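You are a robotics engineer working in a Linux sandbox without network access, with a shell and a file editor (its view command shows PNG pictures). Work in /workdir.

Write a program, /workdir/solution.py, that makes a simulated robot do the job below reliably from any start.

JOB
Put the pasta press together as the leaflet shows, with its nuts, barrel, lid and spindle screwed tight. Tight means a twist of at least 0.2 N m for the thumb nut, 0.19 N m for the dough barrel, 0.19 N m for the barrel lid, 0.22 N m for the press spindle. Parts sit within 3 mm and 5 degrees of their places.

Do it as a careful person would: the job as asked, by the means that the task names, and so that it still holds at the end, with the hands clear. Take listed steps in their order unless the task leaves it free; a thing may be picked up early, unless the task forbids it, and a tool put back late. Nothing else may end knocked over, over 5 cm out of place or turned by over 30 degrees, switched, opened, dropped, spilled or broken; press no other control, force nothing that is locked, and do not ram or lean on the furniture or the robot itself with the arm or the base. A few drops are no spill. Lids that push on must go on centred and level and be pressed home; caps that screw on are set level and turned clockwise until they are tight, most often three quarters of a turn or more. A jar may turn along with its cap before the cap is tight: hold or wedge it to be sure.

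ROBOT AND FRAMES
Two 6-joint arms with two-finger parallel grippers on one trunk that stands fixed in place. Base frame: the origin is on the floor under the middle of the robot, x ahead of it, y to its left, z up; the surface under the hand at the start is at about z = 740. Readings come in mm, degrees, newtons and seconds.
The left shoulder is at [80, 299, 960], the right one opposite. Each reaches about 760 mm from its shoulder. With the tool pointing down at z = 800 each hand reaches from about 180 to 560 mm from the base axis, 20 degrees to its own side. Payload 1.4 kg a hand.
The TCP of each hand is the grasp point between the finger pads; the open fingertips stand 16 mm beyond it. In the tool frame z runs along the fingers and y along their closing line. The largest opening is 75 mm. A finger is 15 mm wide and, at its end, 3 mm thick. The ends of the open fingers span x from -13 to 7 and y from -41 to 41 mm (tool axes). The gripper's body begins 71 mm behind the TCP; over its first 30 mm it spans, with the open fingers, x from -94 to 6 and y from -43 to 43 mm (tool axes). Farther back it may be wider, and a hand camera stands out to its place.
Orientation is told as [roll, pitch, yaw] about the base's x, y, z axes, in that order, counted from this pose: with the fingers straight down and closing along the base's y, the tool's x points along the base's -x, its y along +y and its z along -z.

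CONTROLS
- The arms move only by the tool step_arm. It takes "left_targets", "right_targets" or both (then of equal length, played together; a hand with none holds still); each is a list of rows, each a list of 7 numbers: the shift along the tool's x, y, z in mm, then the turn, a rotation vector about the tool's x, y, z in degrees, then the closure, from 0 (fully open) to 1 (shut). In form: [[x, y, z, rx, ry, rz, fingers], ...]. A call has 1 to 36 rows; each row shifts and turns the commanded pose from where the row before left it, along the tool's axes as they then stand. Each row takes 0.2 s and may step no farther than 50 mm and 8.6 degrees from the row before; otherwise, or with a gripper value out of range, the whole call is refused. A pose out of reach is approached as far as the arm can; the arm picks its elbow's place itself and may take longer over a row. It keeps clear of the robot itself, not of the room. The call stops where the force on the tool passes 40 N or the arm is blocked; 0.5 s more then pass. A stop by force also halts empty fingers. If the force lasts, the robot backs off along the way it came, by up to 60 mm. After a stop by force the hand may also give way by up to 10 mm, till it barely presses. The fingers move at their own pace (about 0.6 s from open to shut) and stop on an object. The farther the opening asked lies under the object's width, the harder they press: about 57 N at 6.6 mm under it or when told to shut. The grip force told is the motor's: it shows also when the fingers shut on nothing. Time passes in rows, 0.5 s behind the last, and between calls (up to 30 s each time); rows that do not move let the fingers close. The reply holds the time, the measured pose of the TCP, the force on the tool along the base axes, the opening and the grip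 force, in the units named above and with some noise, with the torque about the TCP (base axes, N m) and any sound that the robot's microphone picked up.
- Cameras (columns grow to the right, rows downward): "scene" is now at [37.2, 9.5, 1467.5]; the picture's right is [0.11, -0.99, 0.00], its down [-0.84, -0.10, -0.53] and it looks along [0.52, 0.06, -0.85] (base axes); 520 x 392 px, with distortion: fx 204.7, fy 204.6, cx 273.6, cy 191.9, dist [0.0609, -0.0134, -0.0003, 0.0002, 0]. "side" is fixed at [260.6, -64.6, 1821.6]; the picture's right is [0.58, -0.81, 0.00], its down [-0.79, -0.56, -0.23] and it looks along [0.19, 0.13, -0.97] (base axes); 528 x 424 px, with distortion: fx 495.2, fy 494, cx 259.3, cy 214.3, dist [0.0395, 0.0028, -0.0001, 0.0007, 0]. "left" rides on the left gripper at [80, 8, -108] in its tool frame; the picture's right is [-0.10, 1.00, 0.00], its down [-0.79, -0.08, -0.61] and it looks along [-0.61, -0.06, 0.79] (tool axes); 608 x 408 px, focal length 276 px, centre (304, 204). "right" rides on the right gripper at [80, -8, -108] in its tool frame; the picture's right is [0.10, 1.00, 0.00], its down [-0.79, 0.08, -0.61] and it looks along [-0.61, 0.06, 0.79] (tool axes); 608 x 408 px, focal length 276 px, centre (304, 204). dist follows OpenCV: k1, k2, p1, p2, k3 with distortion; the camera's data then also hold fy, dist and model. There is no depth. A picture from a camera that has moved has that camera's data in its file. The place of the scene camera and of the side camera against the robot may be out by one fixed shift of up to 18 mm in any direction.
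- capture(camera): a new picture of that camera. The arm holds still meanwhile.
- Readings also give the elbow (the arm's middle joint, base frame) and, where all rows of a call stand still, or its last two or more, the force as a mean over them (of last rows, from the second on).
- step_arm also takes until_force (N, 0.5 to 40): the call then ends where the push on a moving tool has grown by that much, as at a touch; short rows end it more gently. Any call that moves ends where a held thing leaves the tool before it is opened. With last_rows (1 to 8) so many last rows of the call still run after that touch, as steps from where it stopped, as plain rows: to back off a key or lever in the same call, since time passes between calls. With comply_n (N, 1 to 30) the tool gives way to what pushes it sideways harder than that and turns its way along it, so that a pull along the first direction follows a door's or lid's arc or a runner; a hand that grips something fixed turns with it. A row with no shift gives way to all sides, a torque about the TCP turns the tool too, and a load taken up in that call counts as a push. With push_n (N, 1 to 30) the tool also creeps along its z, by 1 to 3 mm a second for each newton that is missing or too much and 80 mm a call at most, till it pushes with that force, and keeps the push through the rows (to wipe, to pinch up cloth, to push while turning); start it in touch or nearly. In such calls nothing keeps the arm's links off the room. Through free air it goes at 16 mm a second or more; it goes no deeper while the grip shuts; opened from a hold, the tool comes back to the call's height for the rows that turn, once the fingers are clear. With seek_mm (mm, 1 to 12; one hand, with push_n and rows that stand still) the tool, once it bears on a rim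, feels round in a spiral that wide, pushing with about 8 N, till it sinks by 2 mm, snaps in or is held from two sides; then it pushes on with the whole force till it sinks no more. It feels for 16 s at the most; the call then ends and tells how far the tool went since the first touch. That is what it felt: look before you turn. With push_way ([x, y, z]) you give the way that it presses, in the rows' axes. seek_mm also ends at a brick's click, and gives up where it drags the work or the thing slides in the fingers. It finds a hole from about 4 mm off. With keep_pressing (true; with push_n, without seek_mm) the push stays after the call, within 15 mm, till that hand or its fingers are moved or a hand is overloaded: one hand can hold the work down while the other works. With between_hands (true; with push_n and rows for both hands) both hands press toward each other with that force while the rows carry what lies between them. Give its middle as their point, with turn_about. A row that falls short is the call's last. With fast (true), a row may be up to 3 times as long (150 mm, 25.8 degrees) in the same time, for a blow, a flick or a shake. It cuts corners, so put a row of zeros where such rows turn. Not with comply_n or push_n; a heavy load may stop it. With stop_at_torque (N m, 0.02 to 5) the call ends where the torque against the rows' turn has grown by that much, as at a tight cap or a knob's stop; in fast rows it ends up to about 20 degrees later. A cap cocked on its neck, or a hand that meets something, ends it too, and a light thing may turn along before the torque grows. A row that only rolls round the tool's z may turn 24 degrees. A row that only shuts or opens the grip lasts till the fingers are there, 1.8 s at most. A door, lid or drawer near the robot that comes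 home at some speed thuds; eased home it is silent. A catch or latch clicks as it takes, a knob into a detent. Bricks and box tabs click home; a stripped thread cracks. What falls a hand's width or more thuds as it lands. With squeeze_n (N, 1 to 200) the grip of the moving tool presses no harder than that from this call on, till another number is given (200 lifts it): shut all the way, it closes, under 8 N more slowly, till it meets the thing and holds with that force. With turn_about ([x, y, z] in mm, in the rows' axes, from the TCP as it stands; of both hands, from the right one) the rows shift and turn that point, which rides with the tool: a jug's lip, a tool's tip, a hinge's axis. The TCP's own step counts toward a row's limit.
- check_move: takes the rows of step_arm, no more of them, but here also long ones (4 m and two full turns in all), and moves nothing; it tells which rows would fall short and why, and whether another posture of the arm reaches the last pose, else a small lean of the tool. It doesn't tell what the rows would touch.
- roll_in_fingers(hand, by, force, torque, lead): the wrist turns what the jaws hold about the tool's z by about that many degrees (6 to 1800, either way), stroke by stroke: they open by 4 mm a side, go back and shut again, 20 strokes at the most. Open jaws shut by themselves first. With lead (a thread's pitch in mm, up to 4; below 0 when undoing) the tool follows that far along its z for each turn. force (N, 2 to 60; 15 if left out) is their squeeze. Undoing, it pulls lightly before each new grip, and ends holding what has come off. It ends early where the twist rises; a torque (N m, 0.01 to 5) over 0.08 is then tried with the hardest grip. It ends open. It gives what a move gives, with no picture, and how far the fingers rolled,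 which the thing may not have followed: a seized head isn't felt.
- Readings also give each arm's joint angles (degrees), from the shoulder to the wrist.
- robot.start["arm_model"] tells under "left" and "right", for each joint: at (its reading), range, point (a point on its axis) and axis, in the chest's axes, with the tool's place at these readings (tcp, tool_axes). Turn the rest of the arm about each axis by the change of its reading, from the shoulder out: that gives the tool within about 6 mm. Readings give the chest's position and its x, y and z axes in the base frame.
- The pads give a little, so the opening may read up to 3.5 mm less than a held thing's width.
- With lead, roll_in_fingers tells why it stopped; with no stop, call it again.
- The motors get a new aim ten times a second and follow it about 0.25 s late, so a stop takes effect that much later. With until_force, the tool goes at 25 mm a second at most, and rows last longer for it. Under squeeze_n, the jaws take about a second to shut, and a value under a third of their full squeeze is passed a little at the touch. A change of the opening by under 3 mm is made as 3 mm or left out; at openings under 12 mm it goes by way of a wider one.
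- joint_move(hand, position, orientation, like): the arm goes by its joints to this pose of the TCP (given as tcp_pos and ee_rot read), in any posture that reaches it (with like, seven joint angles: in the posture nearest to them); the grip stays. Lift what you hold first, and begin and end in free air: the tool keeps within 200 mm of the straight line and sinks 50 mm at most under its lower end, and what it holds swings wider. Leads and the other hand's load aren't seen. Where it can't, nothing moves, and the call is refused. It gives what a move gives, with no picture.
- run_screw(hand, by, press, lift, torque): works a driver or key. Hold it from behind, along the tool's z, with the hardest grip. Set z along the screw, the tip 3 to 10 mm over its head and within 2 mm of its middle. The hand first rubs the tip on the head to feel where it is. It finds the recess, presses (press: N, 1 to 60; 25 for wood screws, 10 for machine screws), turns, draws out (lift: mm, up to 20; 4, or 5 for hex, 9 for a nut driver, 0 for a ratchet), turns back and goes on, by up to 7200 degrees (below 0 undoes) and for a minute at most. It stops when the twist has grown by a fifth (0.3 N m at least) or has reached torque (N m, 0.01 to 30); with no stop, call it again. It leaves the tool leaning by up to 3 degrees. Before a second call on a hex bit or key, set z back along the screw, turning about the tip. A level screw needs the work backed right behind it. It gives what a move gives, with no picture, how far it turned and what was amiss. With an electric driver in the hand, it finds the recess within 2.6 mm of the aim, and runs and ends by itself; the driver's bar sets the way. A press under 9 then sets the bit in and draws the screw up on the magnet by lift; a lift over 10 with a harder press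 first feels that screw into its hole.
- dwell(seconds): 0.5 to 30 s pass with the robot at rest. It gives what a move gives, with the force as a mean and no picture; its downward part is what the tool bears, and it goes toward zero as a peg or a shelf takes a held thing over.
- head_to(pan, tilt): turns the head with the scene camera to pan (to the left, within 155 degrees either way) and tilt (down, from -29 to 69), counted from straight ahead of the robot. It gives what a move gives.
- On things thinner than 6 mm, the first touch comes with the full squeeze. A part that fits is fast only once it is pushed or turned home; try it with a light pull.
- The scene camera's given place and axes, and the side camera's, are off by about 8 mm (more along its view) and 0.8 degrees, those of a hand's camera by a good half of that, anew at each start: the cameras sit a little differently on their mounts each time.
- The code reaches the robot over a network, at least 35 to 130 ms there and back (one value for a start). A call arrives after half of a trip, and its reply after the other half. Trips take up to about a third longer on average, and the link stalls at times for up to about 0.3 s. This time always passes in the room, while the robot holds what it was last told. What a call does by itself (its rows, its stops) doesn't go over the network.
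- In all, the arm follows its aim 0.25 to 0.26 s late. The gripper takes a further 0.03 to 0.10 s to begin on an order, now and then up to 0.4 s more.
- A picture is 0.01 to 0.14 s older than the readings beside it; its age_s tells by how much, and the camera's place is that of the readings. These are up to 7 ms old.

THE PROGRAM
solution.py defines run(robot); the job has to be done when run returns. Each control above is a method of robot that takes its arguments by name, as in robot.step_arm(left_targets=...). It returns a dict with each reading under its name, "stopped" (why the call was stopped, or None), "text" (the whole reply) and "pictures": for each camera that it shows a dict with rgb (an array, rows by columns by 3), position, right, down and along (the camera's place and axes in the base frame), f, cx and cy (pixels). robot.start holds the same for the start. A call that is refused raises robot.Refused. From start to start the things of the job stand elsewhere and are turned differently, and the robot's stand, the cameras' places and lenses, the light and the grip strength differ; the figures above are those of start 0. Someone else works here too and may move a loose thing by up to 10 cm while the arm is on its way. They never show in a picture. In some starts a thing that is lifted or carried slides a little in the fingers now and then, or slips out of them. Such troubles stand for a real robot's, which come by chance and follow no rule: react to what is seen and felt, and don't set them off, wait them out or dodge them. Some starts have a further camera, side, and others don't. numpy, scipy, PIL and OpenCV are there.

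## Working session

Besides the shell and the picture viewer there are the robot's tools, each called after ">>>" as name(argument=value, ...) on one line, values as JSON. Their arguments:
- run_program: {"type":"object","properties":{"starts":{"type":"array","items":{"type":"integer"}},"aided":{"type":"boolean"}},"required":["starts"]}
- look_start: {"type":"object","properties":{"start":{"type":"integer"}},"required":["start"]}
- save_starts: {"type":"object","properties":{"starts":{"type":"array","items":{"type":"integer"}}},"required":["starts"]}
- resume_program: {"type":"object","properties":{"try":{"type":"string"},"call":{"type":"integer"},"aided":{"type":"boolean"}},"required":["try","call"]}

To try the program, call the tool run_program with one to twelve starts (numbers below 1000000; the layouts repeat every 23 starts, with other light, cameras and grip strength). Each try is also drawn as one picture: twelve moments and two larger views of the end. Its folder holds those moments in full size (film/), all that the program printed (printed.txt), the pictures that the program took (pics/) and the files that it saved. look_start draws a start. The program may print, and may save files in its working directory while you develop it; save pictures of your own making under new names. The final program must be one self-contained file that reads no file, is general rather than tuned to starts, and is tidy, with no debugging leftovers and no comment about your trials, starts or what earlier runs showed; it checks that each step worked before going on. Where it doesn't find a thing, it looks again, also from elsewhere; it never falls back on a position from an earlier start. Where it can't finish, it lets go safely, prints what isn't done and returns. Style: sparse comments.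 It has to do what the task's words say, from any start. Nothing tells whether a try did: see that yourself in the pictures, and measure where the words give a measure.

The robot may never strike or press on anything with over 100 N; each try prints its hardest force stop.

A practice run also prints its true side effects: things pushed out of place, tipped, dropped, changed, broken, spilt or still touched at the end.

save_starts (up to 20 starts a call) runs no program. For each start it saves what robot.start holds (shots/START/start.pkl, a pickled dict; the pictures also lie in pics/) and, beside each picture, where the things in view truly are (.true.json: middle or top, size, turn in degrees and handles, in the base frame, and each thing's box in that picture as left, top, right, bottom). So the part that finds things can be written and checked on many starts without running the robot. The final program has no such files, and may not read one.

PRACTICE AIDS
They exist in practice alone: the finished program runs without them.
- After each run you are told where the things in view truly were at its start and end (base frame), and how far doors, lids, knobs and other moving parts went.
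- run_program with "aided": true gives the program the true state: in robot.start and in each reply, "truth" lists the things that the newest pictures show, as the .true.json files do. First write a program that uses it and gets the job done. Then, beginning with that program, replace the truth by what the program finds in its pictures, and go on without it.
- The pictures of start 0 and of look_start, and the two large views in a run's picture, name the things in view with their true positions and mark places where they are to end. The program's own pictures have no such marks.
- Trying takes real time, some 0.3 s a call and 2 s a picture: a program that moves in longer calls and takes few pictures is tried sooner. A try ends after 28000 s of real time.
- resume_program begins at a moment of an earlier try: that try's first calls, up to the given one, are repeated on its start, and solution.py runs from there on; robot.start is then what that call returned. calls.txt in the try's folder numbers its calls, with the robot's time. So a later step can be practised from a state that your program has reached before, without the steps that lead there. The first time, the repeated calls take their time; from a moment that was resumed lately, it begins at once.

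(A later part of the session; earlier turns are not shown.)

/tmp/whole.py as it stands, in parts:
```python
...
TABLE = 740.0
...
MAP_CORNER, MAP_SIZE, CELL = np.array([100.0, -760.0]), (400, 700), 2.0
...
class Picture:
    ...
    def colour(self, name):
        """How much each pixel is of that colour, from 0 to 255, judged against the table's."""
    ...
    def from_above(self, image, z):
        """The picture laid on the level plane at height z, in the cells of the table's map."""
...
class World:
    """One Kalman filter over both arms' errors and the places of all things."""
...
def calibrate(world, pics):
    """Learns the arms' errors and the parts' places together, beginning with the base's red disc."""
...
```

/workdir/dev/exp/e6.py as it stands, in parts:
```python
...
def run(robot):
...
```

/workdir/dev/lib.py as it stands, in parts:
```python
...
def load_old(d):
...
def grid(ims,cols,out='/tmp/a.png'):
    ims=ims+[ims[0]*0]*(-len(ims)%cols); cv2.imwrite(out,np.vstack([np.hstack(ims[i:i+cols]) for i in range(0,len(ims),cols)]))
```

```bash
cd /workdir; cat dev/src/c_vision.py
```

```text
# ---------------------------------------------------------------- pictures

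MAP_CORNER, MAP_SIZE, CELL = np.array([100.0, -760.0]), (400, 700), 2.0


def ramp(value, low, high):
    return np.clip((value - low) / (high - low), 0, 1)


class Picture:
    """A hand camera's picture with the readings of its arm."""

    def __init__(self, shot, side, q, lag, gap):
        self.side, self.q, self.lag, self.gap = side, q, lag, gap
        self.f, self.centre = shot["f"], np.array([shot["cx"], shot["cy"]]) - .5
        self.image = cv2.GaussianBlur(np.float32(shot["rgb"][:300]), (0, 0), .7)  # below lies the gripper
        dx, dy = (cv2.Sobel(self.image, -1, i, 1 - i, scale=1 / 8) for i in (1, 0))
        self.slopes = np.dstack([(dx * dx).sum(2), (dx * dy).sum(2), (dy * dy).sum(2)])
        self.camera = self.on_tool = self.clear = self.maps = None

    def prepare(self, camera, on_tool):
        self.camera, self.on_tool = camera, on_tool
        fingers = np.zeros(self.image.shape[:2], np.uint8)
        for s in (1, -1):
            corners = self.pixels(apply(inv(on_tool), (FINGER + [0, self.gap / 2, 0]) * [1, s, 1]))
            for part in (corners[:9], corners[6:]):
                cv2.fillConvexPoly(fingers, cv2.convexHull(np.round(part).astype(np.int32)), 1)
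        self.clear = 1 - cv2.dilate(fingers, np.ones((7, 7), np.uint8))
        self.clear[-3:] = self.clear[:3] = self.clear[:, :3] = self.clear[:, -3:] = 0

    def colour(self, name):
        """How much each pixel is of that colour, from 0 to 255, judged against the table's."""
        if self.maps is None:
            log = np.log(self.image + 8)
            tones = np.dstack([log[..., 0] - log[..., 1], log[..., 2] - log[..., 1], log[..., 1]])
            wooden = (tones[..., 0] - tones[..., 1] > .22) & (tones[..., 1] < -.1) & (self.clear > 0)
            a, b, light = cv2.split(tones - np.median(tones[wooden] if wooden.any() else tones[0], 0))
            grey = ramp(b - a, .2, .4)
            maps = dict(red=ramp(a, .15, .35), steel=grey * ramp(light, -1.3, -.9), white=grey * ramp(light, -.2, .05),
                        brass=ramp(-b - 1.4 * a, .12, .25), dark=ramp(-light, .2, .55),
                        spotted=ramp(cv2.morphologyEx(light, cv2.MORPH_BLACKHAT, np.ones((15, 15))), .2, .5),
                        wood=ramp(-np.hypot(a, b), -.2, -.1) * ramp(light, -.6, -.35))
            maps["spotted"] = cv2.dilate(maps["spotted"], np.ones((3, 3)))
            self.maps = {key: np.uint8(255 * value) for key, value in maps.items()}
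        return self.maps[name]

    def from_above(self, image, z):
        """The picture laid on the level plane at height z, in the cells of the table's map."""
        back = inv(self.camera) @ shift(*MAP_CORNER, z) @ np.diag([CELL, CELL, 1, 1])
        K = np.array([[self.f, 0, self.centre[0]], [0, self.f, self.centre[1]], [0, 0, 1]])
        flat = cv2.warpPerspective(image, K @ back[:3, [1, 0, 3]], MAP_SIZE[::-1],
                                   flags=cv2.INTER_LINEAR | cv2.WARP_INVERSE_MAP)
        depth = back[2, 0] * np.arange(MAP_SIZE[0])[:, None] + back[2, 1] * np.arange(MAP_SIZE[1]) + back[2, 3]
        return np.float32(flat) * ((depth > 30) & (depth < 600))

    def pixels(self, X):
        return X[..., :2] / np.maximum(X[..., 2:], 1) * self.f + self.centre

    def on_plane(self, pixel, z):
        ray = self.camera[:3, :3] @ np.r_[(pixel - self.centre) / self.f, 1]
        return self.camera[:3, 3] + ray * (z - self.camera[2, 3]) / min(ray[2], -1e-3)

    @staticmethod
    def sample(image, u):
        grid = np.clip(u, -999, 9999).astype(np.float32).reshape(-1, u.shape[-2], 2)
        return cv2.remap(image, grid, None, cv2.INTER_LINEAR).reshape(u.shape[:-1] + image.shape[2:])

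    def visible(self, X, blockers):
        shown = (X[:, 2] > 30) & (self.sample(self.clear, self.pixels(X)) > 0)
        for shape, A in blockers:
            back = inv(A)
            shown &= ~hidden(apply(back, X), back[:3, 3], shape.tubes)
        return shown

    def edges(self, shape, A, blockers=None):
        """The visible outline of a shape at A: camera points, pixels and pixel normals."""
        points, ways = outline(shape, inv(A)[:3, 3], 3 * norm(A[:3, 3]) / self.f)
        X, ways = apply(A, points), ways @ A[:3, :3].T
        if blockers is not None:
            shown = self.visible(X, blockers)
            X, ways = X[shown], ways[shown]
        u = self.pixels(X)
        t = self.pixels(X + .1 * ways) - u
        return X, u, np.c_[-t[:, 1], t[:, 0]] / (norm(t, axis=1, keepdims=True) + 1e-9)

    def support(self, u, n):
        """How well the picture's edges follow an outline, up to 1; u may be a stack of outlines."""
        s = self.sample(self.slopes, u)
        across = s[..., 0] * n[:, 0] ** 2 + 2 * s[..., 1] * n[:, 0] * n[:, 1] + s[..., 2] * n[:, 1] ** 2
        total = s[..., 0] + s[..., 2]
        return ((2 * across - total) / (total + 1e-3) * np.sqrt(total) / (np.sqrt(total) + 8)).mean(-1)

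    def best_shift(self, u, n, spread):
        """The shift of an outline, within the covariance spread, that fits best, and its support."""
        reach = int(min(3 * np.sqrt(spread.diagonal().max()), 45)) + 1
        grid = np.mgrid[-reach:reach + 1, -reach:reach + 1].reshape(2, -1).T
        far = (grid @ np.linalg.inv(spread) * grid).sum(1)
        grid, far = grid[far <= 10], far[far <= 10]
        thin = slice(None, None, 1 + len(u) * len(grid) // 300000)
        scores = self.support(u[thin] + grid[:, None], n[thin])
        best = np.argmax(scores - .008 * far)
        return grid[best], scores[best]

    def edge_offsets(self, u, n, width):
        """How far along its normal the nearest strong edge lies from each point, and how clear it is."""
        steps = np.arange(-np.ceil(2.2 * width) - 1.5, np.ceil(2.2 * width) + 1.6, .5)
        colours = self.sample(self.image, u[:, None] + steps[None, :, None] * n[:, None])
        slope = norm(colours[:, 2:] - colours[:, :-2], axis=2)
        peak = (slope[:, 1:-1] >= slope[:, :-2]) & (slope[:, 1:-1] >= slope[:, 2:])
        i, j = np.arange(len(u)), (np.sqrt(slope[:, 1:-1]) * peak * np.exp(-.5 * (steps[2:-2] / width) ** 2)).argmax(1)
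        a, b, c = slope[i, j], slope[i, j + 1], slope[i, j + 2]
        offsets = steps[j + 2] + .25 * np.clip((a - c) / np.minimum(a - 2 * b + c, -1e-3), -1, 1)
        return offsets, np.clip((b - 3) / 12, 0, 1) * peak[i, j]


class Thing:
    def __init__(self, kind, index):
        self.kind, self.shape, self.slot = kind, SHAPES[kind], slice(index, index + 6)
        self.parent = None  # None on the table, a side while held, or the thing it is fixed to
        self.axes = np.eye(3)
        self.known = self.fitted = False
        self.match = None


class World:
    """One Kalman filter over both arms' errors and the places of all things."""
    COUNTS = dict(base=1, dish=1, leg=3, plate=1, nut=3, die=1, barrel=1, piston=1, lid=1, spindle=1, holder=1)

    def __init__(self):
        size = len(ERROR_MEAN)
        self.slots = {1: np.arange(size), -1: np.arange(size, 2 * size)}
        kinds = [kind for kind, count in self.COUNTS.items() for _ in range(count)]
        self.things = [Thing(kind, 2 * size + 6 * i) for i, kind in enumerate(kinds)]
        self.x = np.r_[ERROR_MEAN, ERROR_MEAN, np.zeros(6 * len(kinds))]
        self.P = np.diag(np.r_[ERROR_SPREAD, ERROR_SPREAD, np.zeros(6 * len(kinds))] ** 2)
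        self.seen_from = {1: np.zeros(6), -1: np.zeros(6)}

    def all(self, kind):
        return [t for t in self.things if t.kind == kind]

    def one(self, kind):
        return self.all(kind)[0]

    def errors(self, side, x=None):
        return (self.x if x is None else x)[self.slots[side]]

    def kept(self, side, q):
        """The share of the local rest that carries over from the last picture to the posture q."""
        return .9 * np.exp(-norm(q - self.seen_from[side]) / 25)

    def tool(self, side, q, lag):
        return true_tool(side, q, lag, self.errors(side), self.kept(side, q) / .9)

    def local(self, thing, x=None):
        six = (self.x if x is None else x)[thing.slot]
        return frame(turn(six[3:]) @ thing.axes, six[:3])

    def pose(self, thing, x=None):
        T = self.local(thing, x)
        return self.pose(thing.parent, x) @ T if isinstance(thing.parent, Thing) else T

    def place(self, thing, T, spread, parent=None):
        thing.parent, thing.axes, thing.known = parent, T[:3, :3].copy(), True
        self.x[thing.slot] = np.r_[T[:3, 3], 0, 0, 0]
        self.P[thing.slot] = self.P[:, thing.slot] = 0
        self.loosen(thing, spread)

    def stand(self, thing, xy, yaw, spread, yaw_spread=5):
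        self.place(thing, frame(rz(yaw), [xy[0], xy[1], TABLE]),
                   [spread, spread, .1, .03, .03, yaw_spread if thing.shape.period else 0])

    def loosen(self, thing, spread):
        self.P[thing.slot, thing.slot] += np.diag(np.square(spread))

    def doubt(self, share):
        """Takes back some certainty before the same pictures are used again."""
        for slot in self.slots.values():
            self.P[slot, slot] += (share * ERROR_SPREAD) ** 2

    def cameras(self, pic, x):
        errors = self.errors(pic.side, x)
        on_tool = mount(pic.side, errors)
        return true_tool(pic.side, pic.q, pic.lag, errors) @ on_tool, on_tool

    def in_camera(self, thing, cameras, x):
        """A thing's frame as the camera has it; None stands for the fingers."""
        if thing is None:
            return inv(cameras[1])
        return inv(cameras[thing.parent in (1, -1)]) @ self.pose(thing, x)

    def twists(self, pic, things, x):
        """For each thing, how its place before the camera changes with the filter's state."""
        here = self.cameras(pic, x)
        moved = [(i, self.cameras(pic, x + .01 * (np.arange(len(x)) == i))) for i in self.slots[pic.side]]
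        out = {}
        for thing in things:
            B, back = np.zeros((6, len(x))), inv(self.in_camera(thing, here, x))
            own = [t for t in (thing, getattr(thing, "parent", None)) if isinstance(t, Thing)]
            changes = [(i, self.in_camera(thing, c, x)) for i, c in moved]
            changes += [(i, self.in_camera(thing, here, x + .01 * (np.arange(len(x)) == i)))
                        for t in own for i in range(t.slot.start, t.slot.stop)]
            for i, A in changes:
                D = A @ back
                B[:, i] = np.r_[D[:3, 3], (D[2, 1] - D[1, 2]) / 2, (D[0, 2] - D[2, 0]) / 2, (D[1, 0] - D[0, 1]) / 2] * 100
            out[thing] = B
        return out

    def scene(self, pic, x=None):
        """The frames of the known things before the camera."""
        cameras = (pic.camera, pic.on_tool) if x is None else self.cameras(pic, x)
        frames = {t: self.in_camera(t, cameras, x) for t in self.things if t.known and t.parent != -pic.side}
        return {t: A for t, A in frames.items() if A[2, 3] > 20}

    @staticmethod
    def blockers(frames, A, shape, but=None):
        def near(t, B):
            apart = norm(np.cross(A[:3, 3], B[:3, 3])) / max(norm(A[:3, 3]), norm(B[:3, 3]))
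            return apart < shape.radius + shape.height + t.shape.radius + t.shape.height
        return [(t.shape, B) for t, B in frames.items() if t is not but and near(t, B)]

    def observe(self, pic):
        """Fits the known things to a picture. Each thing's match tells how well it fits, None if unseen."""
        rest = self.slots[pic.side][REST]
        kept = self.kept(pic.side, pic.q)
        self.x[rest] *= kept
        self.P[rest] *= kept
        self.P[:, rest] *= kept
        self.P[rest, rest] += (1 - kept ** 2) * ERROR_SPREAD[REST] ** 2
        self.seen_from[pic.side] = pic.q
        pic.prepare(*self.cameras(pic, self.x))
        for thing in self.things:
            thing.match = None
        frames = self.scene(pic)
        shown = [t for t, A in frames.items()
                 if A[2, 3] < 650 and len(pic.edges(t.shape, A, self.blockers(frames, A, t.shape, t))[0]) >= 12]
        shown.sort(key=lambda t: -t.shape.radius / norm(frames[t][:3, 3]))
        if not any(t.parent == pic.side for t in self.things):
            shown.insert(0, None)
        while shown:
            x, P, matches = self.fit(pic, shown)
            for thing in filter(None, shown):
                thing.match = matches[thing]
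            poor = [t for t in shown if matches[t] < .5]
            if not poor:
                self.x, self.P = x, P
                break
            shown.remove(min(poor, key=matches.get))
        pic.prepare(*self.cameras(pic, self.x))

    def outlines(self, pic, things, x):
        frames, cameras = self.scene(pic, x), self.cameras(pic, x)
        for thing in things:
            A = self.in_camera(thing, cameras, x)
            if thing is None:
                X, u, n = pic.edges(finger_edges(pic.gap), A)
                yield thing, X[u[:, 1] < 290], u[u[:, 1] < 290], n[u[:, 1] < 290]
            else:
                yield thing, *pic.edges(thing.shape, A, self.blockers(frames, A, thing.shape, thing))

    def fit(self, pic, things):
        def rates(X, n):
            G = np.c_[n * pic.f / X[:, 2:], -(n * X[:, :2]).sum(1) * pic.f / X[:, 2] ** 2]
            return np.c_[G, np.cross(X, G)]

        x, P, twists = self.x.copy(), self.P.copy(), self.twists(pic, things, self.x)
        for thing in things:
            _, X, u, n = next(self.outlines(pic, [thing], x))
            if len(X) < 8:
                continue
            J = rates(np.tile(X.mean(0), (2, 1)), np.eye(2)) @ twists[thing]
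            spread = J @ P @ J.T + np.eye(2)
            if spread.trace() > 4:
                step, support = pic.best_shift(u, n, spread)
                if support > .15:
                    gain = P @ J.T @ np.linalg.inv(spread)
                    x, P = x + gain @ step, P - gain @ J @ P
        rough = max(np.sqrt(np.diag(B @ P @ B.T)[3:5].max()) for B in twists.values()) > .01
        matches = dict.fromkeys(things, 0.0)
        for width in (4, 3, 2, 1.5, 1, 1) if rough else (2, 1.3, 1):
            lines = [(t, rates(X, n) @ twists[t], *pic.edge_offsets(u, n, width))
                     for t, X, u, n in self.outlines(pic, things, x) if len(X) >= 8]
            if not lines:
                break
            J, e = np.vstack([line[1] for line in lines]), np.concatenate([line[2] for line in lines])
            # Neighbouring points share their errors, so a thing counts as a few points only.
            w = np.concatenate([line[3] * min(1, 25 / len(line[3])) for line in lines]) / (.45 * width) ** 2
            used = np.flatnonzero(abs(J).sum(0))
            J, before = J[:, used], (x - self.x)
            change = before
            for _ in range(3):
                W = w / (1 + ((e - J @ (change - before)[used]) / (.6 * width)) ** 2)
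                H = J.T @ (J * W[:, None])
                gain = self.P[:, used] @ np.linalg.inv(np.eye(len(used)) + H @ self.P[np.ix_(used, used)])
                change = gain @ (J.T @ (W * (e + J @ before[used])))
            x, P = self.x + change, self.P - gain @ H @ self.P[used]
            for thing, Jt, et, wt in lines:
                matches[thing] = np.mean(wt * (abs(et - Jt @ (change - before)) < 1))
        return x, (P + P.T) / 2, matches
```

```bash
cd /workdir; cat dev/src/d_finding.py dev/src/e_arm.py; cat dev/lib.py
```

```text
# ---------------------------------------------------------------- finding things

def annulus(inner, outer):
    reach = int(outer / CELL) + 1
    r = CELL * np.hypot(*np.mgrid[-reach:reach + 1, -reach:reach + 1])
    kernel = np.float32(ramp(r - inner, -1, 1) * ramp(outer - r, -1, 1) if inner else ramp(outer - r, -1, 1))
    return kernel / kernel.sum()


def hints(pic, shape):
    """Places on the table where the picture has the colours of a shape."""
    def share(name, inner, outer, z):
        kernel = annulus(inner, outer)
        seen = cv2.filter2D(pic.from_above(pic.clear, TABLE + z), -1, kernel)
        return cv2.filter2D(pic.from_above(pic.colour(name) * pic.clear, TABLE + z), -1, kernel) / (255 * np.maximum(seen, .7))

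    score = np.prod([share(*patch) for patch in shape.patches], 0)
    name, _, outer, z = shape.patches[0]
    if name != "wood":
        score *= 1 - .9 * share(name, 1.2 * outer + 7, 1.2 * outer + 15, z)
    score = cv2.GaussianBlur(score, (0, 0), 1)
    cells = np.argwhere((score == cv2.dilate(score, np.ones((13, 13)))) & (score > .25))
    return sorted(((score[tuple(c)], MAP_CORNER + CELL * c) for c in cells), key=lambda hint: -hint[0])[:8]


def likeness(world, pic, shape, T, slack, frames):
    """How well a shape near the frame T explains a picture, with the shift that it asks for; None if unseen."""
    A = inv(pic.camera) @ T
    middle = apply(A, [[0, 0, shape.patches[0][3]]])
    if not 40 < middle[0, 2] < 600 or norm(pic.pixels(middle) - pic.centre) > 330:
        return None
    X, u, n = pic.edges(shape, A)
    blockers = world.blockers(frames, A, shape)
    shown = pic.visible(X, blockers)
    if shown.mean() < .65:
        return None
    step, support = pic.best_shift(u[shown], n[shown], np.eye(2) * (slack * pic.f / middle[0, 2]) ** 2)

    def share(name, inner, outer, z, blockers):
        spots = np.vstack([circle(inner + (outer - inner) * k, 12, 60 * k) for k in (.2, .5, .8)])
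        X = apply(A, np.c_[spots, np.full(len(spots), z)])
        X = X[pic.visible(X, blockers)]
        return pic.sample(pic.colour(name), pic.pixels(X) + step).mean() / 255 if len(X) >= 6 else .6

    colours = min(share(*patch, blockers) for patch in shape.patches)
    ground = share("wood", shape.radius + 5, shape.radius + 15, 0, blockers + [(shape, A)])
    top = apply(pic.camera, middle[0])
    step = (pic.on_plane(pic.pixels(middle)[0] + step, top[2]) - top)[:2]
    return max(support, 0) * (.25 + .75 * colours) * ramp(ground, 0, .6), step


def standing(xy, yaw=0):
    return frame(rz(yaw), [xy[0], xy[1], TABLE])


def verdict(world, scenes, shape, xy, yaw, slack):
    """The score of a place over all pictures, and the place made better."""
    fits = [fit for pic, frames in scenes if (fit := likeness(world, pic, shape, standing(xy, yaw), slack, frames))]
    if not fits:
        return 0, xy, yaw
    scores = np.array([fit[0] for fit in fits])
    score = (scores ** 2).sum() / (scores.sum() + .1) * min(1, .3 + np.mean(scores > .2))
    return score, xy + np.average([fit[1] for fit in fits], 0, scores ** 3 + 1e-9), yaw


def best_turn(world, pics, shape, xy, slack):
    scenes = [(pic, {}) for pic in sorted(pics, key=lambda pic: norm(pic.camera[:2, 3] - xy))[:10]]
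    yaws = np.arange(0, shape.period, 4)
    rough = max((verdict(world, scenes, shape, xy, yaw, slack) for yaw in yaws), key=lambda v: v[0])
    return max((verdict(world, scenes, shape, xy, rough[2] + d, slack) for d in range(-2, 3)), key=lambda v: v[0])[2]


def candidates(world, pics, kind, slack):
    """Likely places of one kind of part, as (score, xy, yaw)."""
    shape, scenes = SHAPES[kind], [(pic, world.scene(pic)) for pic in pics]
    taken = [(world.pose(t)[:2, 3], t.shape.core) for t in world.things if t.known and t.parent is None]
    tried, found = [], []
    for _, xy, pic in sorted(((*hint, pic) for pic in pics for hint in hints(pic, shape)), key=lambda h: -h[0]):
        if any(norm(xy - p) < r for p, r in taken) or sum(norm(xy - p) < 6 + slack for p in tried) > 1:
            continue
        tried.append(xy)
        yaws = np.arange(0, shape.period or 1, max(shape.period // 18, 1))
        score, xy, yaw = max((verdict(world, [(pic, {})], shape, xy, yaw, 2.5) for yaw in yaws), key=lambda v: v[0])
        if score > .15:
            found.append(verdict(world, scenes, shape, xy, yaw, slack))
    return found


def locate(world, pics, slack, least=.3):
    """Gives the things whose places are not known the best free candidates."""
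    kinds = {t.kind for t in world.things if not t.known}
    found = [(*c, kind) for kind in kinds for c in candidates(world, pics, kind, slack)]
    taken = []
    for score, xy, yaw, kind in sorted(found, key=lambda c: -c[0]):
        shape, missing = SHAPES[kind], [t for t in world.all(kind) if not t.known]
        TRACE("candidate", kind, round(score, 2), xy, yaw)
        if missing and score > least and all(norm(xy - p) > .8 * (r + shape.core) for p, r in taken):
            world.stand(missing[0], xy, best_turn(world, pics, shape, xy, 1.5) if shape.period else 0, slack + 1)
            taken.append((xy, shape.core))


def calibrate(world, pics):
    """Learns the arms' errors and the parts' places together, beginning with the base's red disc."""
    def go_through():
        for pic in sorted(pics, key=lambda pic: norm(pic.camera[:3, 3] - world.pose(base)[:3, 3])):
            world.observe(pic)

    base = world.one("base")
    for pic in pics:
        world.observe(pic)
    spots = [xy for pic in pics for score, xy in hints(pic, DISC)[:1] if score > .5]
    if not spots:
        return
    base.shape = DISC
    world.stand(base, np.median(spots, 0), 0, 25)
    for slack, least in ((5, .45), (2, .3), (1.5, .3)):
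        go_through()
        go_through()
        locate(world, pics, slack, least)
        world.doubt(.3)
        if slack == 2:
            base.shape, xy = SHAPES["base"], world.pose(base)[:2, 3]
            world.stand(base, xy, best_turn(world, pics, base.shape, xy, 1), 2, 2)
    go_through()


# ---------------------------------------------------------------- clearance

def gripper_balls(gap):
    """Balls (x, y, z, radius) in the tool frame that fill the fingers, the gripper's body and the camera."""
    balls = []
    for z in (14.5, 9, 3, -4, -12, -21, -31, -42, -54):
        radius = np.interp(-z, [-15, 16, 53], [1.5, 3.2, 11.5])
        far = np.interp(-z, [-16.5, 2, 48, 64], [-3, -18, -48, -58])
        count = int((8 - far) / max(1.6 * radius, 6)) + 2
        balls += [(x, s * (gap / 2 + radius), z, radius)
                  for x in np.linspace(far + radius, 8 - radius, count) for s in (1, -1)]
    wide = max(gap / 2 + 24, 45) - 16
    balls += [(x, y, z, 17) for x in (-8, -32, -56, -79) for y in np.linspace(-wide, wide, 5) for z in (-80, -98)]
    balls += [(-44, 0, z, 42) for z in (-125, -160)] + [(20, 0, -115, 18), (48, 0, -120, 22), (86, 0, -116, 36)]
    return np.array(balls)


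def part_balls(shape, T):
    rims = [np.c_[circle(outer, int(np.clip(outer / 1.5, 6, 24))) + [x, y], np.zeros(int(np.clip(outer / 1.5, 6, 24)))]
            + [0, 0, z] for x, y, _, outer, foot, top in shape.tubes for z in (foot, top)]
    points = apply(T, np.vstack(rims))
    return np.c_[points, np.zeros(len(points))]


def obstacles(world, but=()):
    """The things that are not held, as upright tubes in the base frame."""
    tubes = []
    for thing in world.things:
        if thing.known and thing not in but and thing.parent not in (1, -1):
            T = world.pose(thing)
            tubes += [(*apply(T, [x, y, 0])[:2], inner, outer, T[2, 3] + foot, T[2, 3] + top)
                      for x, y, inner, outer, foot, top in thing.shape.tubes]
    return np.array(tubes).reshape(-1, 6)


def clearance(balls, tubes):
    if not len(tubes):
        return 999.0
    r = norm(balls[:, None, :2] - tubes[:, :2], axis=2)
    across = np.maximum(r - tubes[:, 3], np.where(tubes[:, 2] > 0, tubes[:, 2] - r, -999))
    along = np.maximum(tubes[:, 4] - balls[:, 2:3], balls[:, 2:3] - tubes[:, 5])
    apart = np.hypot(np.maximum(across, 0), np.maximum(along, 0)) + np.minimum(np.maximum(across, along), 0)
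    return (apart - balls[:, 3:]).min()


def between(A, B, share):
    return frame(turn(share * turn_of(B[:3, :3] @ A[:3, :3].T)) @ A[:3, :3], (1 - share) * A[:3, 3] + share * B[:3, 3])


def raised(T, by):
    return shift(0, 0, by) @ T


# ---------------------------------------------------------------- moving an arm

class Arm:
    """Moves one arm in true coordinates and works against its joints' friction."""
    PULSE_GAIN = np.array([.25, .28, .5, .3, .4, .45])

    def __init__(self, rig, name):
        self.rig, self.world, self.name, self.side = rig, rig.world, name, SIDES[name]
        self.trail = np.array([.3, 1.35, 1.0, 1.4, 1.05, 1.15])  # how far a moving joint trails its command
        self.droop = np.array([0, .25, 0, 0, 0, 0])
        self.breakaway = np.array([.9, 1.9, 1.7, 1.5, 1.3, 1.3])  # the pulse that just moves a resting joint
        self.opening, self.held, self.synced = 75.0, None, False
        self.q = self.aim = self.gap = self.force = self.moment = self.squeeze = None

    def read(self, reply):
        R = Rotation.from_euler("xyz", reply[self.name + "_ee_rot"], degrees=True).as_matrix() @ DOWN
        q = inverse(self.side, frame(R, reply[self.name + "_tcp_pos"]))
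        if q is None or q[2] < BEND + 8:
            j = reply[self.name + "_joint angles"]
            q = np.array([-self.side * j[0], j[1], j[3], j[4], self.side * (90 - j[5]), -self.side * j[6]])
        self.q, self.gap, self.squeeze = q, reply[self.name + "_finger_gap"], reply[self.name + "_gripper_force"]
        self.force, self.moment = np.array(reply[self.name + "_force"]), np.array(reply[self.name + "_moment"])
        if self.aim is None:
            self.aim = q

    def tool(self):
        return self.world.tool(self.side, self.q, self.q - self.aim)

    def joints(self, T, lag=np.zeros(6), rounds=3):
        """The readings at which the tool truly is at T; None out of reach."""
        near = T @ inv(self.tool()) @ forward(self.side, self.q)
        for _ in range(rounds):
            q = inverse(self.side, near)
            if q is None:
                return None
            near = near @ inv(self.world.tool(self.side, q, lag)) @ T
        return inverse(self.side, near)

    def balls(self, q, T, gap, load=None):
        elbow, first, second, nominal = links(self.side, q)
        own = gripper_balls(gap)
        limb = [first + k * (elbow - first) for k in (0, .2, .4, .7)] + [second]
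        balls = [np.c_[apply(T, own[:, :3]), own[:, 3]], np.c_[apply(T @ inv(nominal), limb), np.full(5, 48)]]
        if load:
            balls.append(part_balls(load.shape, T @ self.world.local(load)))
        return np.vstack(balls)

    def send(self, aims, **options):
        """Plays joint aims, one row each unless they lie too far apart. Returns why it stopped, if it did."""
        rows, at, T = [], self.aim, forward(self.side, self.aim)
        for aim in aims:
            D = inv(T) @ forward(self.side, aim)
            count = int(max(norm(D[:3, 3]) / 44, norm(turn_of(D[:3, :3])) / 7.8, abs(aim - at).max() / 8)) + 1
            for q in np.linspace(at, aim, count + 1)[1:]:
                D, T = inv(T) @ forward(self.side, q), forward(self.side, q)
                rows.append([*map(float, D[:3, 3]), *map(float, turn_of(D[:3, :3])), 1 - self.opening / 75])
            at = aim
        self.aim = at
        for i in range(0, len(rows), 36):
            stopped = self.rig.call("step_arm", **{self.name + "_targets": rows[i:i + 36]}, **options)["stopped"]
            if stopped:
                self.aim, self.synced = self.q - self.droop, False
                return stopped
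        return None

    def sync(self):
        """Makes the commanded pose known again; only in free air."""
        T = forward(self.side, np.clip(self.q, LOWEST, HIGHEST))
        angles = Rotation.from_matrix(T[:3, :3] @ DOWN).as_euler("xyz", degrees=True)
        self.rig.call("joint_move", hand=self.name, position=T[:3, 3].tolist(), orientation=angles.tolist())
        self.aim, self.synced = inverse(self.side, T), True

    def follow(self, path, **options):
        """Goes through joint readings, each joint led by as much as it trails."""
        aims, at, ways = [], self.q, np.zeros(6)
        for q in path:
            ways = np.where(abs(q - at) > .04, np.sign(q - at), ways)
            aims.append(np.clip(q + ways * self.trail - self.droop, LOWEST - [2, 2, 5, 2, 2, 2], HIGHEST + 2))
            at = q
        return self.send(aims + aims[-1:], **options)

    def line(self, start, goal, step):
        D = inv(start) @ goal
        count = int(max(norm(D[:3, 3]) / step, norm(turn_of(D[:3, :3])) / 7)) + 1
        path = [self.joints(between(start, goal, k / count), rounds=2) for k in range(1, count + 1)]
        if min(map(spare, path)) < -2:
            raise Setback("the way is out of reach")
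        return path

    def glide(self, goal, step=15, **options):
        stopped = self.follow(self.line(self.tool(), goal, step), **options)
        if stopped and not options:
            raise Setback(f"the {self.name} arm was stopped: {stopped}")
        return stopped

    def near(self, T):
        """Joint readings for T or, out of reach, for a pose drawn in and leaning forward."""
        out = rz(heading(T[:3, 3] - shoulder(self.side)))
        for k in range(25):
            q = self.joints(frame(out @ ry(-2 * k) @ out.T @ T[:3, :3], T[:3, 3] - 4 * k * out[:, 0]), rounds=2)
            if spare(q) > 0:
                return q
        raise Setback("no posture comes near the goal")

    def travel(self, goal):
        """Goes up, across and down to the goal, clear of all that is known."""
        def column(T, top):
            count = int(np.ceil((top - T[2, 3]) / 30))
            return [self.near(raised(T, by)) for by in np.linspace(0, top - T[2, 3], count + 1)]

        start, tubes, best = self.tool(), obstacles(self.world), None
        for rise in (0, 25, 50, 80, 110, 145, 180, 220):
            top = min(max(start[2, 3], goal[2, 3]) + rise, 1060)
            up, down = column(start, max(top, start[2, 3])), column(goal, max(top, goal[2, 3]))[::-1]
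            way = norm(forward(self.side, up[-1])[:3, 3] - forward(self.side, down[0])[:3, 3])
            count = int(max(way / 14, abs(up[-1] - down[0]).max() / 4)) + 1
            room = min(clearance(self.balls(q, self.world.tool(self.side, q, np.zeros(6)),
                                            max(self.gap, self.opening), self.held), tubes)
                       for q in np.linspace(up[-1], down[0], count + 1))
            if best is None or room > best[0]:
                best = room, up[1:] + list(np.linspace(up[-1], down[0], count // 3 + 2)[1:]) + down[1:]
            if room > 20 or (room > 3 and way < 15 and count < 3):
                break
        stopped = self.follow(best[1])
        if stopped:
            raise Setback(f"the {self.name} arm was stopped: {stopped}")
        if not self.synced:
            self.sync()

    def rates(self, point):
        """How a point on the tool and the tool's axes move with each joint."""
        T = forward(self.side, self.q)
        moved = [forward(self.side, self.q + .1 * unit) for unit in np.eye(6)]
        return np.array([np.r_[apply(M, point) - apply(T, point), turn_of(M[:3, :3] @ T[:3, :3].T)] for M in moved]).T * 10

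    def pulse(self, change):
        """Moves joints by a fraction of a degree with a one-row pulse, and leaves them at rest."""
        before, wanted = self.q, abs(change) > .05
        size = np.sign(change) * wanted * (self.breakaway + np.minimum(abs(change) / self.PULSE_GAIN, 3))
        if self.send([before - self.droop + size, before - self.droop + change * wanted]):
            raise Setback(f"the {self.name} arm was stopped")
        excess = ((self.q - before) * np.sign(change) - abs(change)) / self.PULSE_GAIN
        self.breakaway = np.clip(self.breakaway - .3 * wanted * np.clip(excess, -1, 1), .6, 2.8)

    def settle(self, goal, point=(0, 0, 0), across=1.0, along=1.5, twist=3.0, tries=7, dip=0):
        """Brings a point on the tool to where it is with the tool at goal, or so that a dip will."""
        limits = np.array([across, across, along, 1.2, 1.2, twist])
        for _ in range(tries):
            T, J = self.tool(), self.rates(point)
            error = np.r_[apply(goal, point) - apply(T, point), turn_of(goal[:3, :3] @ T[:3, :3].T)]
            if dip:
                error[:2] -= J[:2, 1] * error[2] / J[2, 1]
                error[2:] -= J[2:, 1] * -dip / J[2, 1]
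            TRACE("settle", error)
            if max(norm(error[:2]) / across, *(abs(error[2:]) / limits[2:])) < 1:
                return True
            weighted, effort = J / limits[:, None], np.diag([3, 1.5, 1.8, .8, .5, .5]) ** 2
            change = np.linalg.solve(weighted.T @ weighted + effort / max(1, norm(error / limits) / 3) ** 2,
                                     weighted.T @ (error / limits))
            if abs(change).max() > 1.2:
                self.follow([self.q + change])
            else:
                self.pulse(change)
        return False

    def dip(self, depth):
        """Lowers the tool by the shoulder joint alone; the other joints rest in their friction."""
        change = np.eye(6)[1] * -depth / self.rates((0, 0, 0))[2, 1]
        return self.follow(np.linspace(self.q, self.q + change, int(abs(depth) / 3) + 2)[1:])

    def grip(self, opening, **options):
        self.opening = opening
        self.send([self.aim], **options)

    def look(self):
        shot = self.rig.call("capture", camera=self.name)["pictures"][self.name]
        return Picture(shot, self.side, self.q, self.q - self.aim, self.gap)


class Rig:
    def __init__(self, robot):
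        self.robot, self.world = robot, World()
        self.arms = [Arm(self, name) for name in SIDES]
        for arm in self.arms:
            arm.read(robot.start)

    def call(self, control, **arguments):
        reply = getattr(self.robot, control)(**arguments)
        if "left_tcp_pos" in reply:
            for arm in self.arms:
                arm.read(reply)
        return reply
import glob,pickle,sys,time
_src=''.join(open(f).read() for f in sorted(glob.glob('/workdir/dev/src/[a-z]_*.py')))
open('/tmp/whole.py','w').write(_src)
exec(compile(_src,'/tmp/whole.py','exec'))
TR=[]
def TRACE(*a): TR.append(a)
np.set_printoptions(precision=2,suppress=True,linewidth=190)
NAME={'pasta press base':'base','pasta dish':'dish','three-armed plate':'plate','wooden leg':'leg','pasta die':'die','dough piston':'piston','dough barrel':'barrel','barrel lid':'lid','press spindle':'spindle','thumb nut':'nut','spindle holder':'holder'}
def read_pose(r,h): return frame(Rotation.from_euler('xyz',r[h+'_ee_rot'],degrees=True).as_matrix()@DOWN,r[h+'_tcp_pos'])
def truth_of(t):
    xy=np.array(t['centre'][:2],float)
    if 'plate' in t['name']: xy+=(rz(t['yaw'])@[0,-17.5,0])[:2]
    return NAME.get(t['name']),xy,t['yaw']
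def load_old(d):
    log=pickle.load(open(d+'/log.pkl','rb')); pics=[]; truth={}
    for n,k,r in log:
        if 'left_tcp_pos' in r: last=r
        for t in r.get('truth',[]): truth[t['name'],tuple(t['centre'][:2])]=t
        if n=='capture' and k['camera'] in SIDES:
            h=k['camera']; s=SIDES[h]; q=inverse(s,read_pose(last,h)); c=k['cmd'][h]
            pics.append(Picture(r['pictures'][h],s,q,q-inverse(s,frame(c[1],c[0])),last[h+'_finger_gap']))
    return pics,[truth_of(t) for t in truth.values() if t['name'] in NAME]
def overlay(w,pic,sc=2,fingers=True):
    im=cv2.resize(np.uint8(pic.image[:,:,::-1]),None,fx=sc,fy=sc,interpolation=cv2.INTER_CUBIC)
    for t,X,u,n in w.outlines(pic,[None]*fingers+list(w.scene(pic)),w.x):
        for p in u: cv2.circle(im,tuple(int(v) for v in (p+.5)*sc),1 if sc>1.4 else 0,(0,255,0) if t is None or (t.match or 0)>=.5 else (255,0,255),-1)
    return im
def grid(ims,cols,out='/tmp/a.png'):
    ims=ims+[ims[0]*0]*(-len(ims)%cols); cv2.imwrite(out,np.vstack([np.hstack(ims[i:i+cols]) for i in range(0,len(ims),cols)]))
```

View /workdir/start0/pics/000_scene.png

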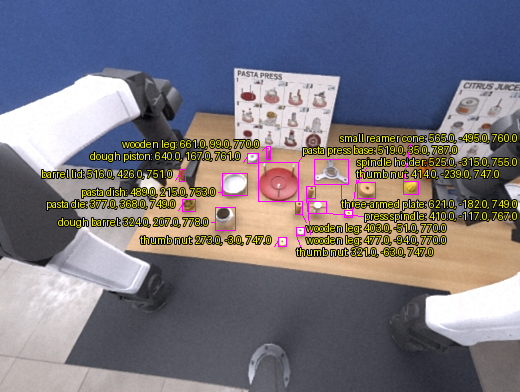

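```bash
cd /workdir; cat dev/exp/e5.py; cat dev/kin0.py | head -80; cat dev/t6.py; cat dev/t9.py; ls runs; ls runs/008_start0 runs/008_start0/pics | head -60
```

```text
import sys
POSES=[(330,150,1000,-35,0),(280,110,990,-80,0),(270,170,1000,10,0),(290,380,1000,5,0),(400,400,980,-70,12),(440,400,990,15,12),(530,280,990,0,28),(470,110,990,-10,24),(400,120,970,45,10)]
def run(robot):
    sys.stdout=open('out.txt','w')
    g=Rig(robot)
    def jgo(h,p,R):
        qa=ik(h,*g.cmd[h]); qb=ik(h,p,R); assert ok(qb),(p,qb)
        g.path(h,[fk(h,qa+(qb-qa)*t) for t in np.linspace(0,1,5)[1:]]+[(p,R)],step=48)
    park=lambda h:jgo(h,np.array([230,SIDE[h]*500,1000]),Rz(SIDE[h]*45)@R0)
    park('right')
    for h in SIDE:
        s=SIDE[h]
        for i,(x,y,z,yaw,t) in enumerate(POSES):
            jgo(h,np.array([x,s*y,z]),Rz(s*yaw)@Ry(-t)@R0); g.cap(h)
            if i==3:
                for c in (.4,.7,1,0):
                    g.g[h]=c; g.go(h,*g.cmd[h]); g.go(h,*g.cmd[h])
                    if c: g.cap(h)
        p=np.array([230,s*500,1000.]); R=Rz(s*45)@R0
        r=g.call('joint_move',hand=h,position=list(p),orientation=list(rpy_of(R))); g.cmd[h]=(p,R); g.show(h,'jm'); print(r['text'][:300])
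        p=p+[3,0,-10]; r=g.call('joint_move',hand=h,position=list(p),orientation=list(rpy_of(R))); g.cmd[h]=(p,R); g.show(h,'jm'); print(r['text'][:300])
    g.cap('scene')
    g.save(); sys.stdout.flush()
import numpy as np, pickle, time
from scipy.spatial.transform import Rotation as Rot
R0=np.diag([-1.,1,-1])
def rot_of(rpy): return Rot.from_euler('xyz',rpy,degrees=True).as_matrix()@R0
def rpy_of(R): return Rot.from_matrix(R@R0).as_euler('xyz',degrees=True)
def rv(v): return Rot.from_rotvec(v,degrees=True).as_matrix()
def rvof(R): return Rot.from_matrix(R).as_rotvec(degrees=True)
def Rx(a): return rv([a,0,0])
def Ry(a): return rv([0,a,0])
def Rz(a): return rv([0,0,a])
SIDE={'left':1,'right':-1}
# canonical joints: azimuth, shoulder, elbow, wrist pitch, wrist side, roll
def canon(h,q7):
    s=SIDE[h]; q=q7
    return np.array([-s*q[0],q[1],q[3],q[4],s*(90-q[5]),-s*q[6]])
TOOL=np.eye(3)
def fk(h,q):
    R=Rz(q[0]); p=np.array([60.,300*SIDE[h],960])+R@[20,0,0]
    R=R@Ry(q[1]); p=p+R@[0,0,264]
    R=R@Ry(q[2]); p=p+R@[-60,0,245]
    R=R@Ry(q[3]); p=p+R@[0,0,74]
    R=R@Rx(q[4])@Rz(q[5])
    return p+R@[44,0,166.3],R
L1,L2,BEND=264.,np.hypot(60,245),np.degrees(np.arctan2(60,245))
def ik(h,p,R):
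    w=np.asarray(p)-R@[44,0,166.3]-[60,300*SIDE[h],960]
    az=np.degrees(np.arctan2(w[1],w[0])); M=Rz(-az)@R
    pitch=np.degrees(np.arctan2(M[0,2],M[2,2]))%360; side=-np.degrees(np.arcsin(M[1,2]))
    N=(Ry(pitch)@Rx(side)).T@M; roll=np.degrees(np.arctan2(N[1,0],N[0,0]))
    r=np.hypot(w[0],w[1])-20-74*np.sin(np.radians(pitch)); z=w[2]-74*np.cos(np.radians(pitch))
    c=(r*r+z*z-L1*L1-L2*L2)/(2*L1*L2)
    if abs(c)>1: return None
    e=np.arccos(c); sh=np.degrees(np.arctan2(r,z)-np.arctan2(L2*np.sin(e),L1+L2*c)); el=np.degrees(e)+BEND
    return np.array([az,sh,el,pitch-sh-el,side,roll])
def ok(q,m=2):
    return q is not None and q[2]>BEND+8 and q[2]<175-m and abs(q[3])<88-m and abs(q[4])<88-m and abs(q[5])<118-m and -88<q[1]<118
class Rig:
    def __init__(s,robot):
        s.robot=robot; s.r=robot.start; s.log=[('start',{},robot.start)]
        s.cmd={h:s.pose(h) for h in SIDE}; s.g={h:0. for h in SIDE}
    def call(s,name,**k):
        t=time.time(); r=getattr(s.robot,name)(**k); r['wall']=time.time()-t
        s.log.append((name,dict(k,cmd=dict(s.cmd)),r))
        if 'left_tcp_pos' in r: s.r=r
        return r
    def pose(s,h): return np.array(s.r[h+'_tcp_pos']),rot_of(s.r[h+'_ee_rot'])
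    def q(s,h): return canon(h,s.r[h+'_joint angles'])
    def rows(s,h,path,step=35,turn=7):
        p0,Ra=s.cmd[h]; rows=[]
        for p,Rb in path:
            p=np.array(p,float); v=rvof(Ra.T@Rb)
            n=int(max(1,np.ceil(np.linalg.norm(p-p0)/step),np.ceil(np.linalg.norm(v)/turn)))
            R=Ra
            for i in range(n):
                rows.append([float(x) for x in (*(R.T@(p-p0)/n),*(v/n),s.g[h])]); R=R@rv(v/n)
            p0,Ra=p,Rb
        s.cmd[h]=(p0,Ra); return rows
    def go(s,h,p,R,step=35,**k): return s.path(h,[(p,R)],step,**k)
    def path(s,h,path,step=35,**k):
        rows=s.rows(h,path,step)
        for i in range(0,len(rows),36): r=s.call('step_arm',**{h+'_targets':rows[i:i+36]},**k)
        return r
    def cap(s,c): return s.call('capture',camera=c)
    def show(s,h,tag=''):
        r=s.r; qc=ik(h,*s.cmd[h]); qm=ik(h,*s.pose(h))
        print(tag,h[0],'t',r['time'],'dp',np.round(s.pose(h)[0]-s.cmd[h][0],1),'dq',None if qc is None or qm is None else np.round(qm-qc,2),'F',r[h+'_force'],r['stopped'] or '')
    def save(s): pickle.dump(s.log,open('log.pkl','wb'))
np.set_printoptions(precision=2,suppress=True,linewidth=170)
from lib import *
for s in map(int,sys.argv[1:]):
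    pics,truth=load_old(f'../runs/008_start{s}'); pics=[p for p in pics if p.gap>70]; w=World(); t0=time.time(); TR.clear()
    calibrate(w,pics)
    est=[(t.kind,w.pose(t)) for t in w.things if t.known]
    A=np.array([[T[:2,3],min((xy for k2,xy,_ in truth if k2==k),key=lambda p:norm(p-T[:2,3]))] for k,T in est])
    good=norm(A[:,0]-A[:,1],axis=1)<25; m=A[good].mean(0); a,b=A[good,0]-m[0],A[good,1]-m[1]; th=np.degrees(np.arctan2((a[:,0]*b[:,1]-a[:,1]*b[:,0]).sum(),(a*b).sum()))
    al=lambda p:(np.asarray(p)-m[0])@rz(th)[:2,:2].T+m[1]; err=norm(al(A[:,0])-A[:,1],axis=1)
    ye={k:round(wrap(heading(T[:,0])+th-[y for k2,_,y in truth if k2==k][0],SHAPES[k].period),1) for k,T in est if SHAPES[k].period}
    print(s,'t',round(time.time()-t0),'missing',[t.kind for t in w.things if not t.known],'gauge',m[1]-m[0],round(th,2),'err',err.max().round(1),[(k,e.round(1)) for (k,_),e in zip(est,err) if e>1.5],{k:float(v) for k,v in ye.items()})
    tp={};fp={}
    for t in TR:
        if t[0]=='candidate':
            hit=[i for i,(k,xy,_) in enumerate(truth) if k==t[1] and norm(al(t[3])-xy)<12]
            if hit: tp[t[1],hit[0]]=max(tp.get((t[1],hit[0]),0),t[2])
            else:
                near=min(truth,key=lambda u:norm(al(t[3])-u[1])); key=t[1]+'@'+(near[0] if norm(al(t[3])-near[1])<45 else str(t[3].round())); fp[key]=max(fp.get(key,0),t[2])
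    print('    low true',[(k[0],float(v)) for k,v in sorted(tp.items(),key=lambda kv:kv[1])[:4]],'high false',[(k,float(v)) for k,v in sorted(fp.items(),key=lambda kv:-kv[1])[:4]])
from lib import *
import json
for s in range(23):
    T={}
    for f in glob.glob(f'../shots/{s}/pics/*.true.json')+glob.glob(f'../shots/{s+23}/pics/*.true.json'):
        d=json.load(open(f)); d=d if isinstance(d,list) else d.get('things',d)
        for t in d: T[t['name'],tuple(t['centre'][:2])]=t
    if s<23: print(s,len([k for k in T if k[0] in NAME]),[(t['name'][:12],t['centre'],t['size'],t['yaw']) for t in T.values() if 'leaf' in t['name']][:1],[t['centre'][:2] for t in T.values() if 'holder' in t['name']][:1],[t['centre'][:2] for t in T.values() if 'base' in t['name']])
003_start1
004_start0
005_start0
005_start14
005_start5
006_start0
006_start13
006_start2
007_start0
007_start5
008_start0
008_start1
008_start10
008_start11
008_start2
008_start3
008_start4
008_start5
008_start6
008_start7
008_start8
008_start9
009_start0
009_start4
runs/008_start0:
calls.txt
film
film.png
log.pkl
out.txt
pics
printed.txt
solution.py

runs/008_start0/pics:
000_left.json
000_left.png
000_right.json
000_right.png
000_scene.json
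000_scene.png
000_side.json
000_side.png
003_left.json
003_left.png
006_left.json
006_left.png
008_left.json
008_left.png
011_left.json
011_left.png
014_left.json
014_left.png
017_left.json
017_left.png
021_left.json
021_left.png
026_left.json
026_left.png
028_left.json
028_left.png
031_left.json
031_left.png
033_left.json
033_left.png
035_left.json
035_left.png
041_right.json
041_right.png
043_right.json
043_right.png
046_right.json
046_right.png
048_right.json
048_right.png
051_right.json
051_right.png
055_right.json
055_right.png
058_right.json
058_right.png
063_right.json
063_right.png
065_right.json
```

```bash
cd /workdir/dev; export OMP_NUM_THREADS=1 OPENBLAS_NUM_THREADS=1; cat > t10.py <<'EOF'
from lib import *
import cProfile,pstats
cv2.setNumThreads(1)
pics,truth=load_old(f'../runs/008_start3'); pics=[p for p in pics if p.gap>70]; w=World()
cProfile.run('calibrate(w,pics)','/tmp/prof')
pstats.Stats('/tmp/prof').sort_stats('cumtime').print_stats(28)
EOF
python t10.py | cut -c1-150 | tail -36
```

```text
         28171525 function calls (28165914 primitive calls) in 36.255 seconds

   Ordered by: cumulative time
   List reduced from 264 to 28 due to restriction <28>

   ncalls  tottime  percall  cumtime  percall filename:lineno(function)
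        1    0.000    0.000   36.259   36.259 {built-in method builtins.exec}
        1    0.000    0.000   36.259   36.259 <string>:1(<module>)
        1    0.000    0.000   36.259   36.259 /tmp/whole.py:672(calibrate)
        3    0.001    0.000   22.470    7.490 /tmp/whole.py:659(locate)
       11    0.006    0.001   21.515    1.956 /tmp/whole.py:643(candidates)
     5961    0.071    0.000   13.600    0.002 /tmp/whole.py:626(verdict)
     8843    0.163    0.000   13.135    0.001 /tmp/whole.py:596(likeness)
      144    0.012    0.000   12.248    0.085 /tmp/whole.py:491(observe)
    12680    0.198    0.000   12.132    0.001 /tmp/whole.py:345(edges)
        7    0.001    0.000   11.994    1.713 /tmp/whole.py:674(go_through)
68185/62772    0.021    0.000   11.744    0.000 {built-in method builtins.max}
     6747    0.010    0.000   10.270    0.002 /tmp/whole.py:653(<genexpr>)
      156    0.485    0.003   10.173    0.065 /tmp/whole.py:530(fit)
      216    0.041    0.000   10.082    0.047 /tmp/whole.py:580(hints)
      504    0.120    0.000    9.741    0.019 /tmp/whole.py:582(share)
    12680    1.507    0.000    9.697    0.001 /tmp/whole.py:247(outline)
343260/343062    0.113    0.000    9.146    0.000 {built-in method builtins.sorted}
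     1257    0.001    0.000    9.034    0.007 /tmp/whole.py:648(<genexpr>)
     1008    7.479    0.007    7.479    0.007 {filter2D}
     5243    0.026    0.000    6.612    0.001 /tmp/whole.py:520(outlines)
    37534    3.108    0.000    3.943    0.000 /tmp/whole.py:226(hidden)
    25212    0.187    0.000    3.112    0.000 /tmp/whole.py:338(visible)
    12023    0.037    0.000    3.064    0.000 /tmp/whole.py:484(blockers)
    58468    0.231    0.000    3.024    0.000 /tmp/whole.py:486(near)
    13189    0.151    0.000    2.905    0.000 /tmp/whole.py:609(share)
```

```bash
cd /workdir; head -12 runs/008_start0/calls.txt | cut -c1-200; tail -3 runs/008_start0/calls.txt | cut -c1-200; df -h /workdir | tail -1; du -sh runs; cat > dev/t11.py <<'EOF'
from lib import *
cv2.setNumThreads(1)
ims=[]
for s in (0,3,5,8):
    pics,truth=load_old(f'../runs/008_start{s}'); pics=[p for p in pics if p.gap>70]; w=World()
    calibrate(w,pics)
    wood=np.zeros(MAP_SIZE,np.float32); seen=wood.copy()
    for p in pics:
        wood+=p.from_above(np.uint8(p.colour('wood')>128)*p.clear,TABLE); seen+=p.from_above(p.clear,TABLE)
    im=np.dstack([np.minimum(wood,4)*60,np.minimum(wood/np.maximum(seen,1),1)*255,np.minimum(seen,4)*60]).astype(np.uint8)
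    ims.append(im[::-1,::-1].copy())
grid(ims,2)
EOF
cd dev; export OMP_NUM_THREADS=1; python t11.py
```

```text
1 2.4 s step_arm
2 4.8 s step_arm
3 4.8 s capture
4 7.2 s step_arm
5 7.2 s capture
6 11.2 s step_arm
7 11.3 s capture
8 13.6 s step_arm
9 13.7 s capture
10 14.7 s step_arm
11 15.4 s step_arm
12 15.5 s capture
62 72.3 s joint_move
63 73.1 s joint_move
64 73.2 s capture
/dev/vda        252G  2.4G   79G   3% /
662M	runs
```

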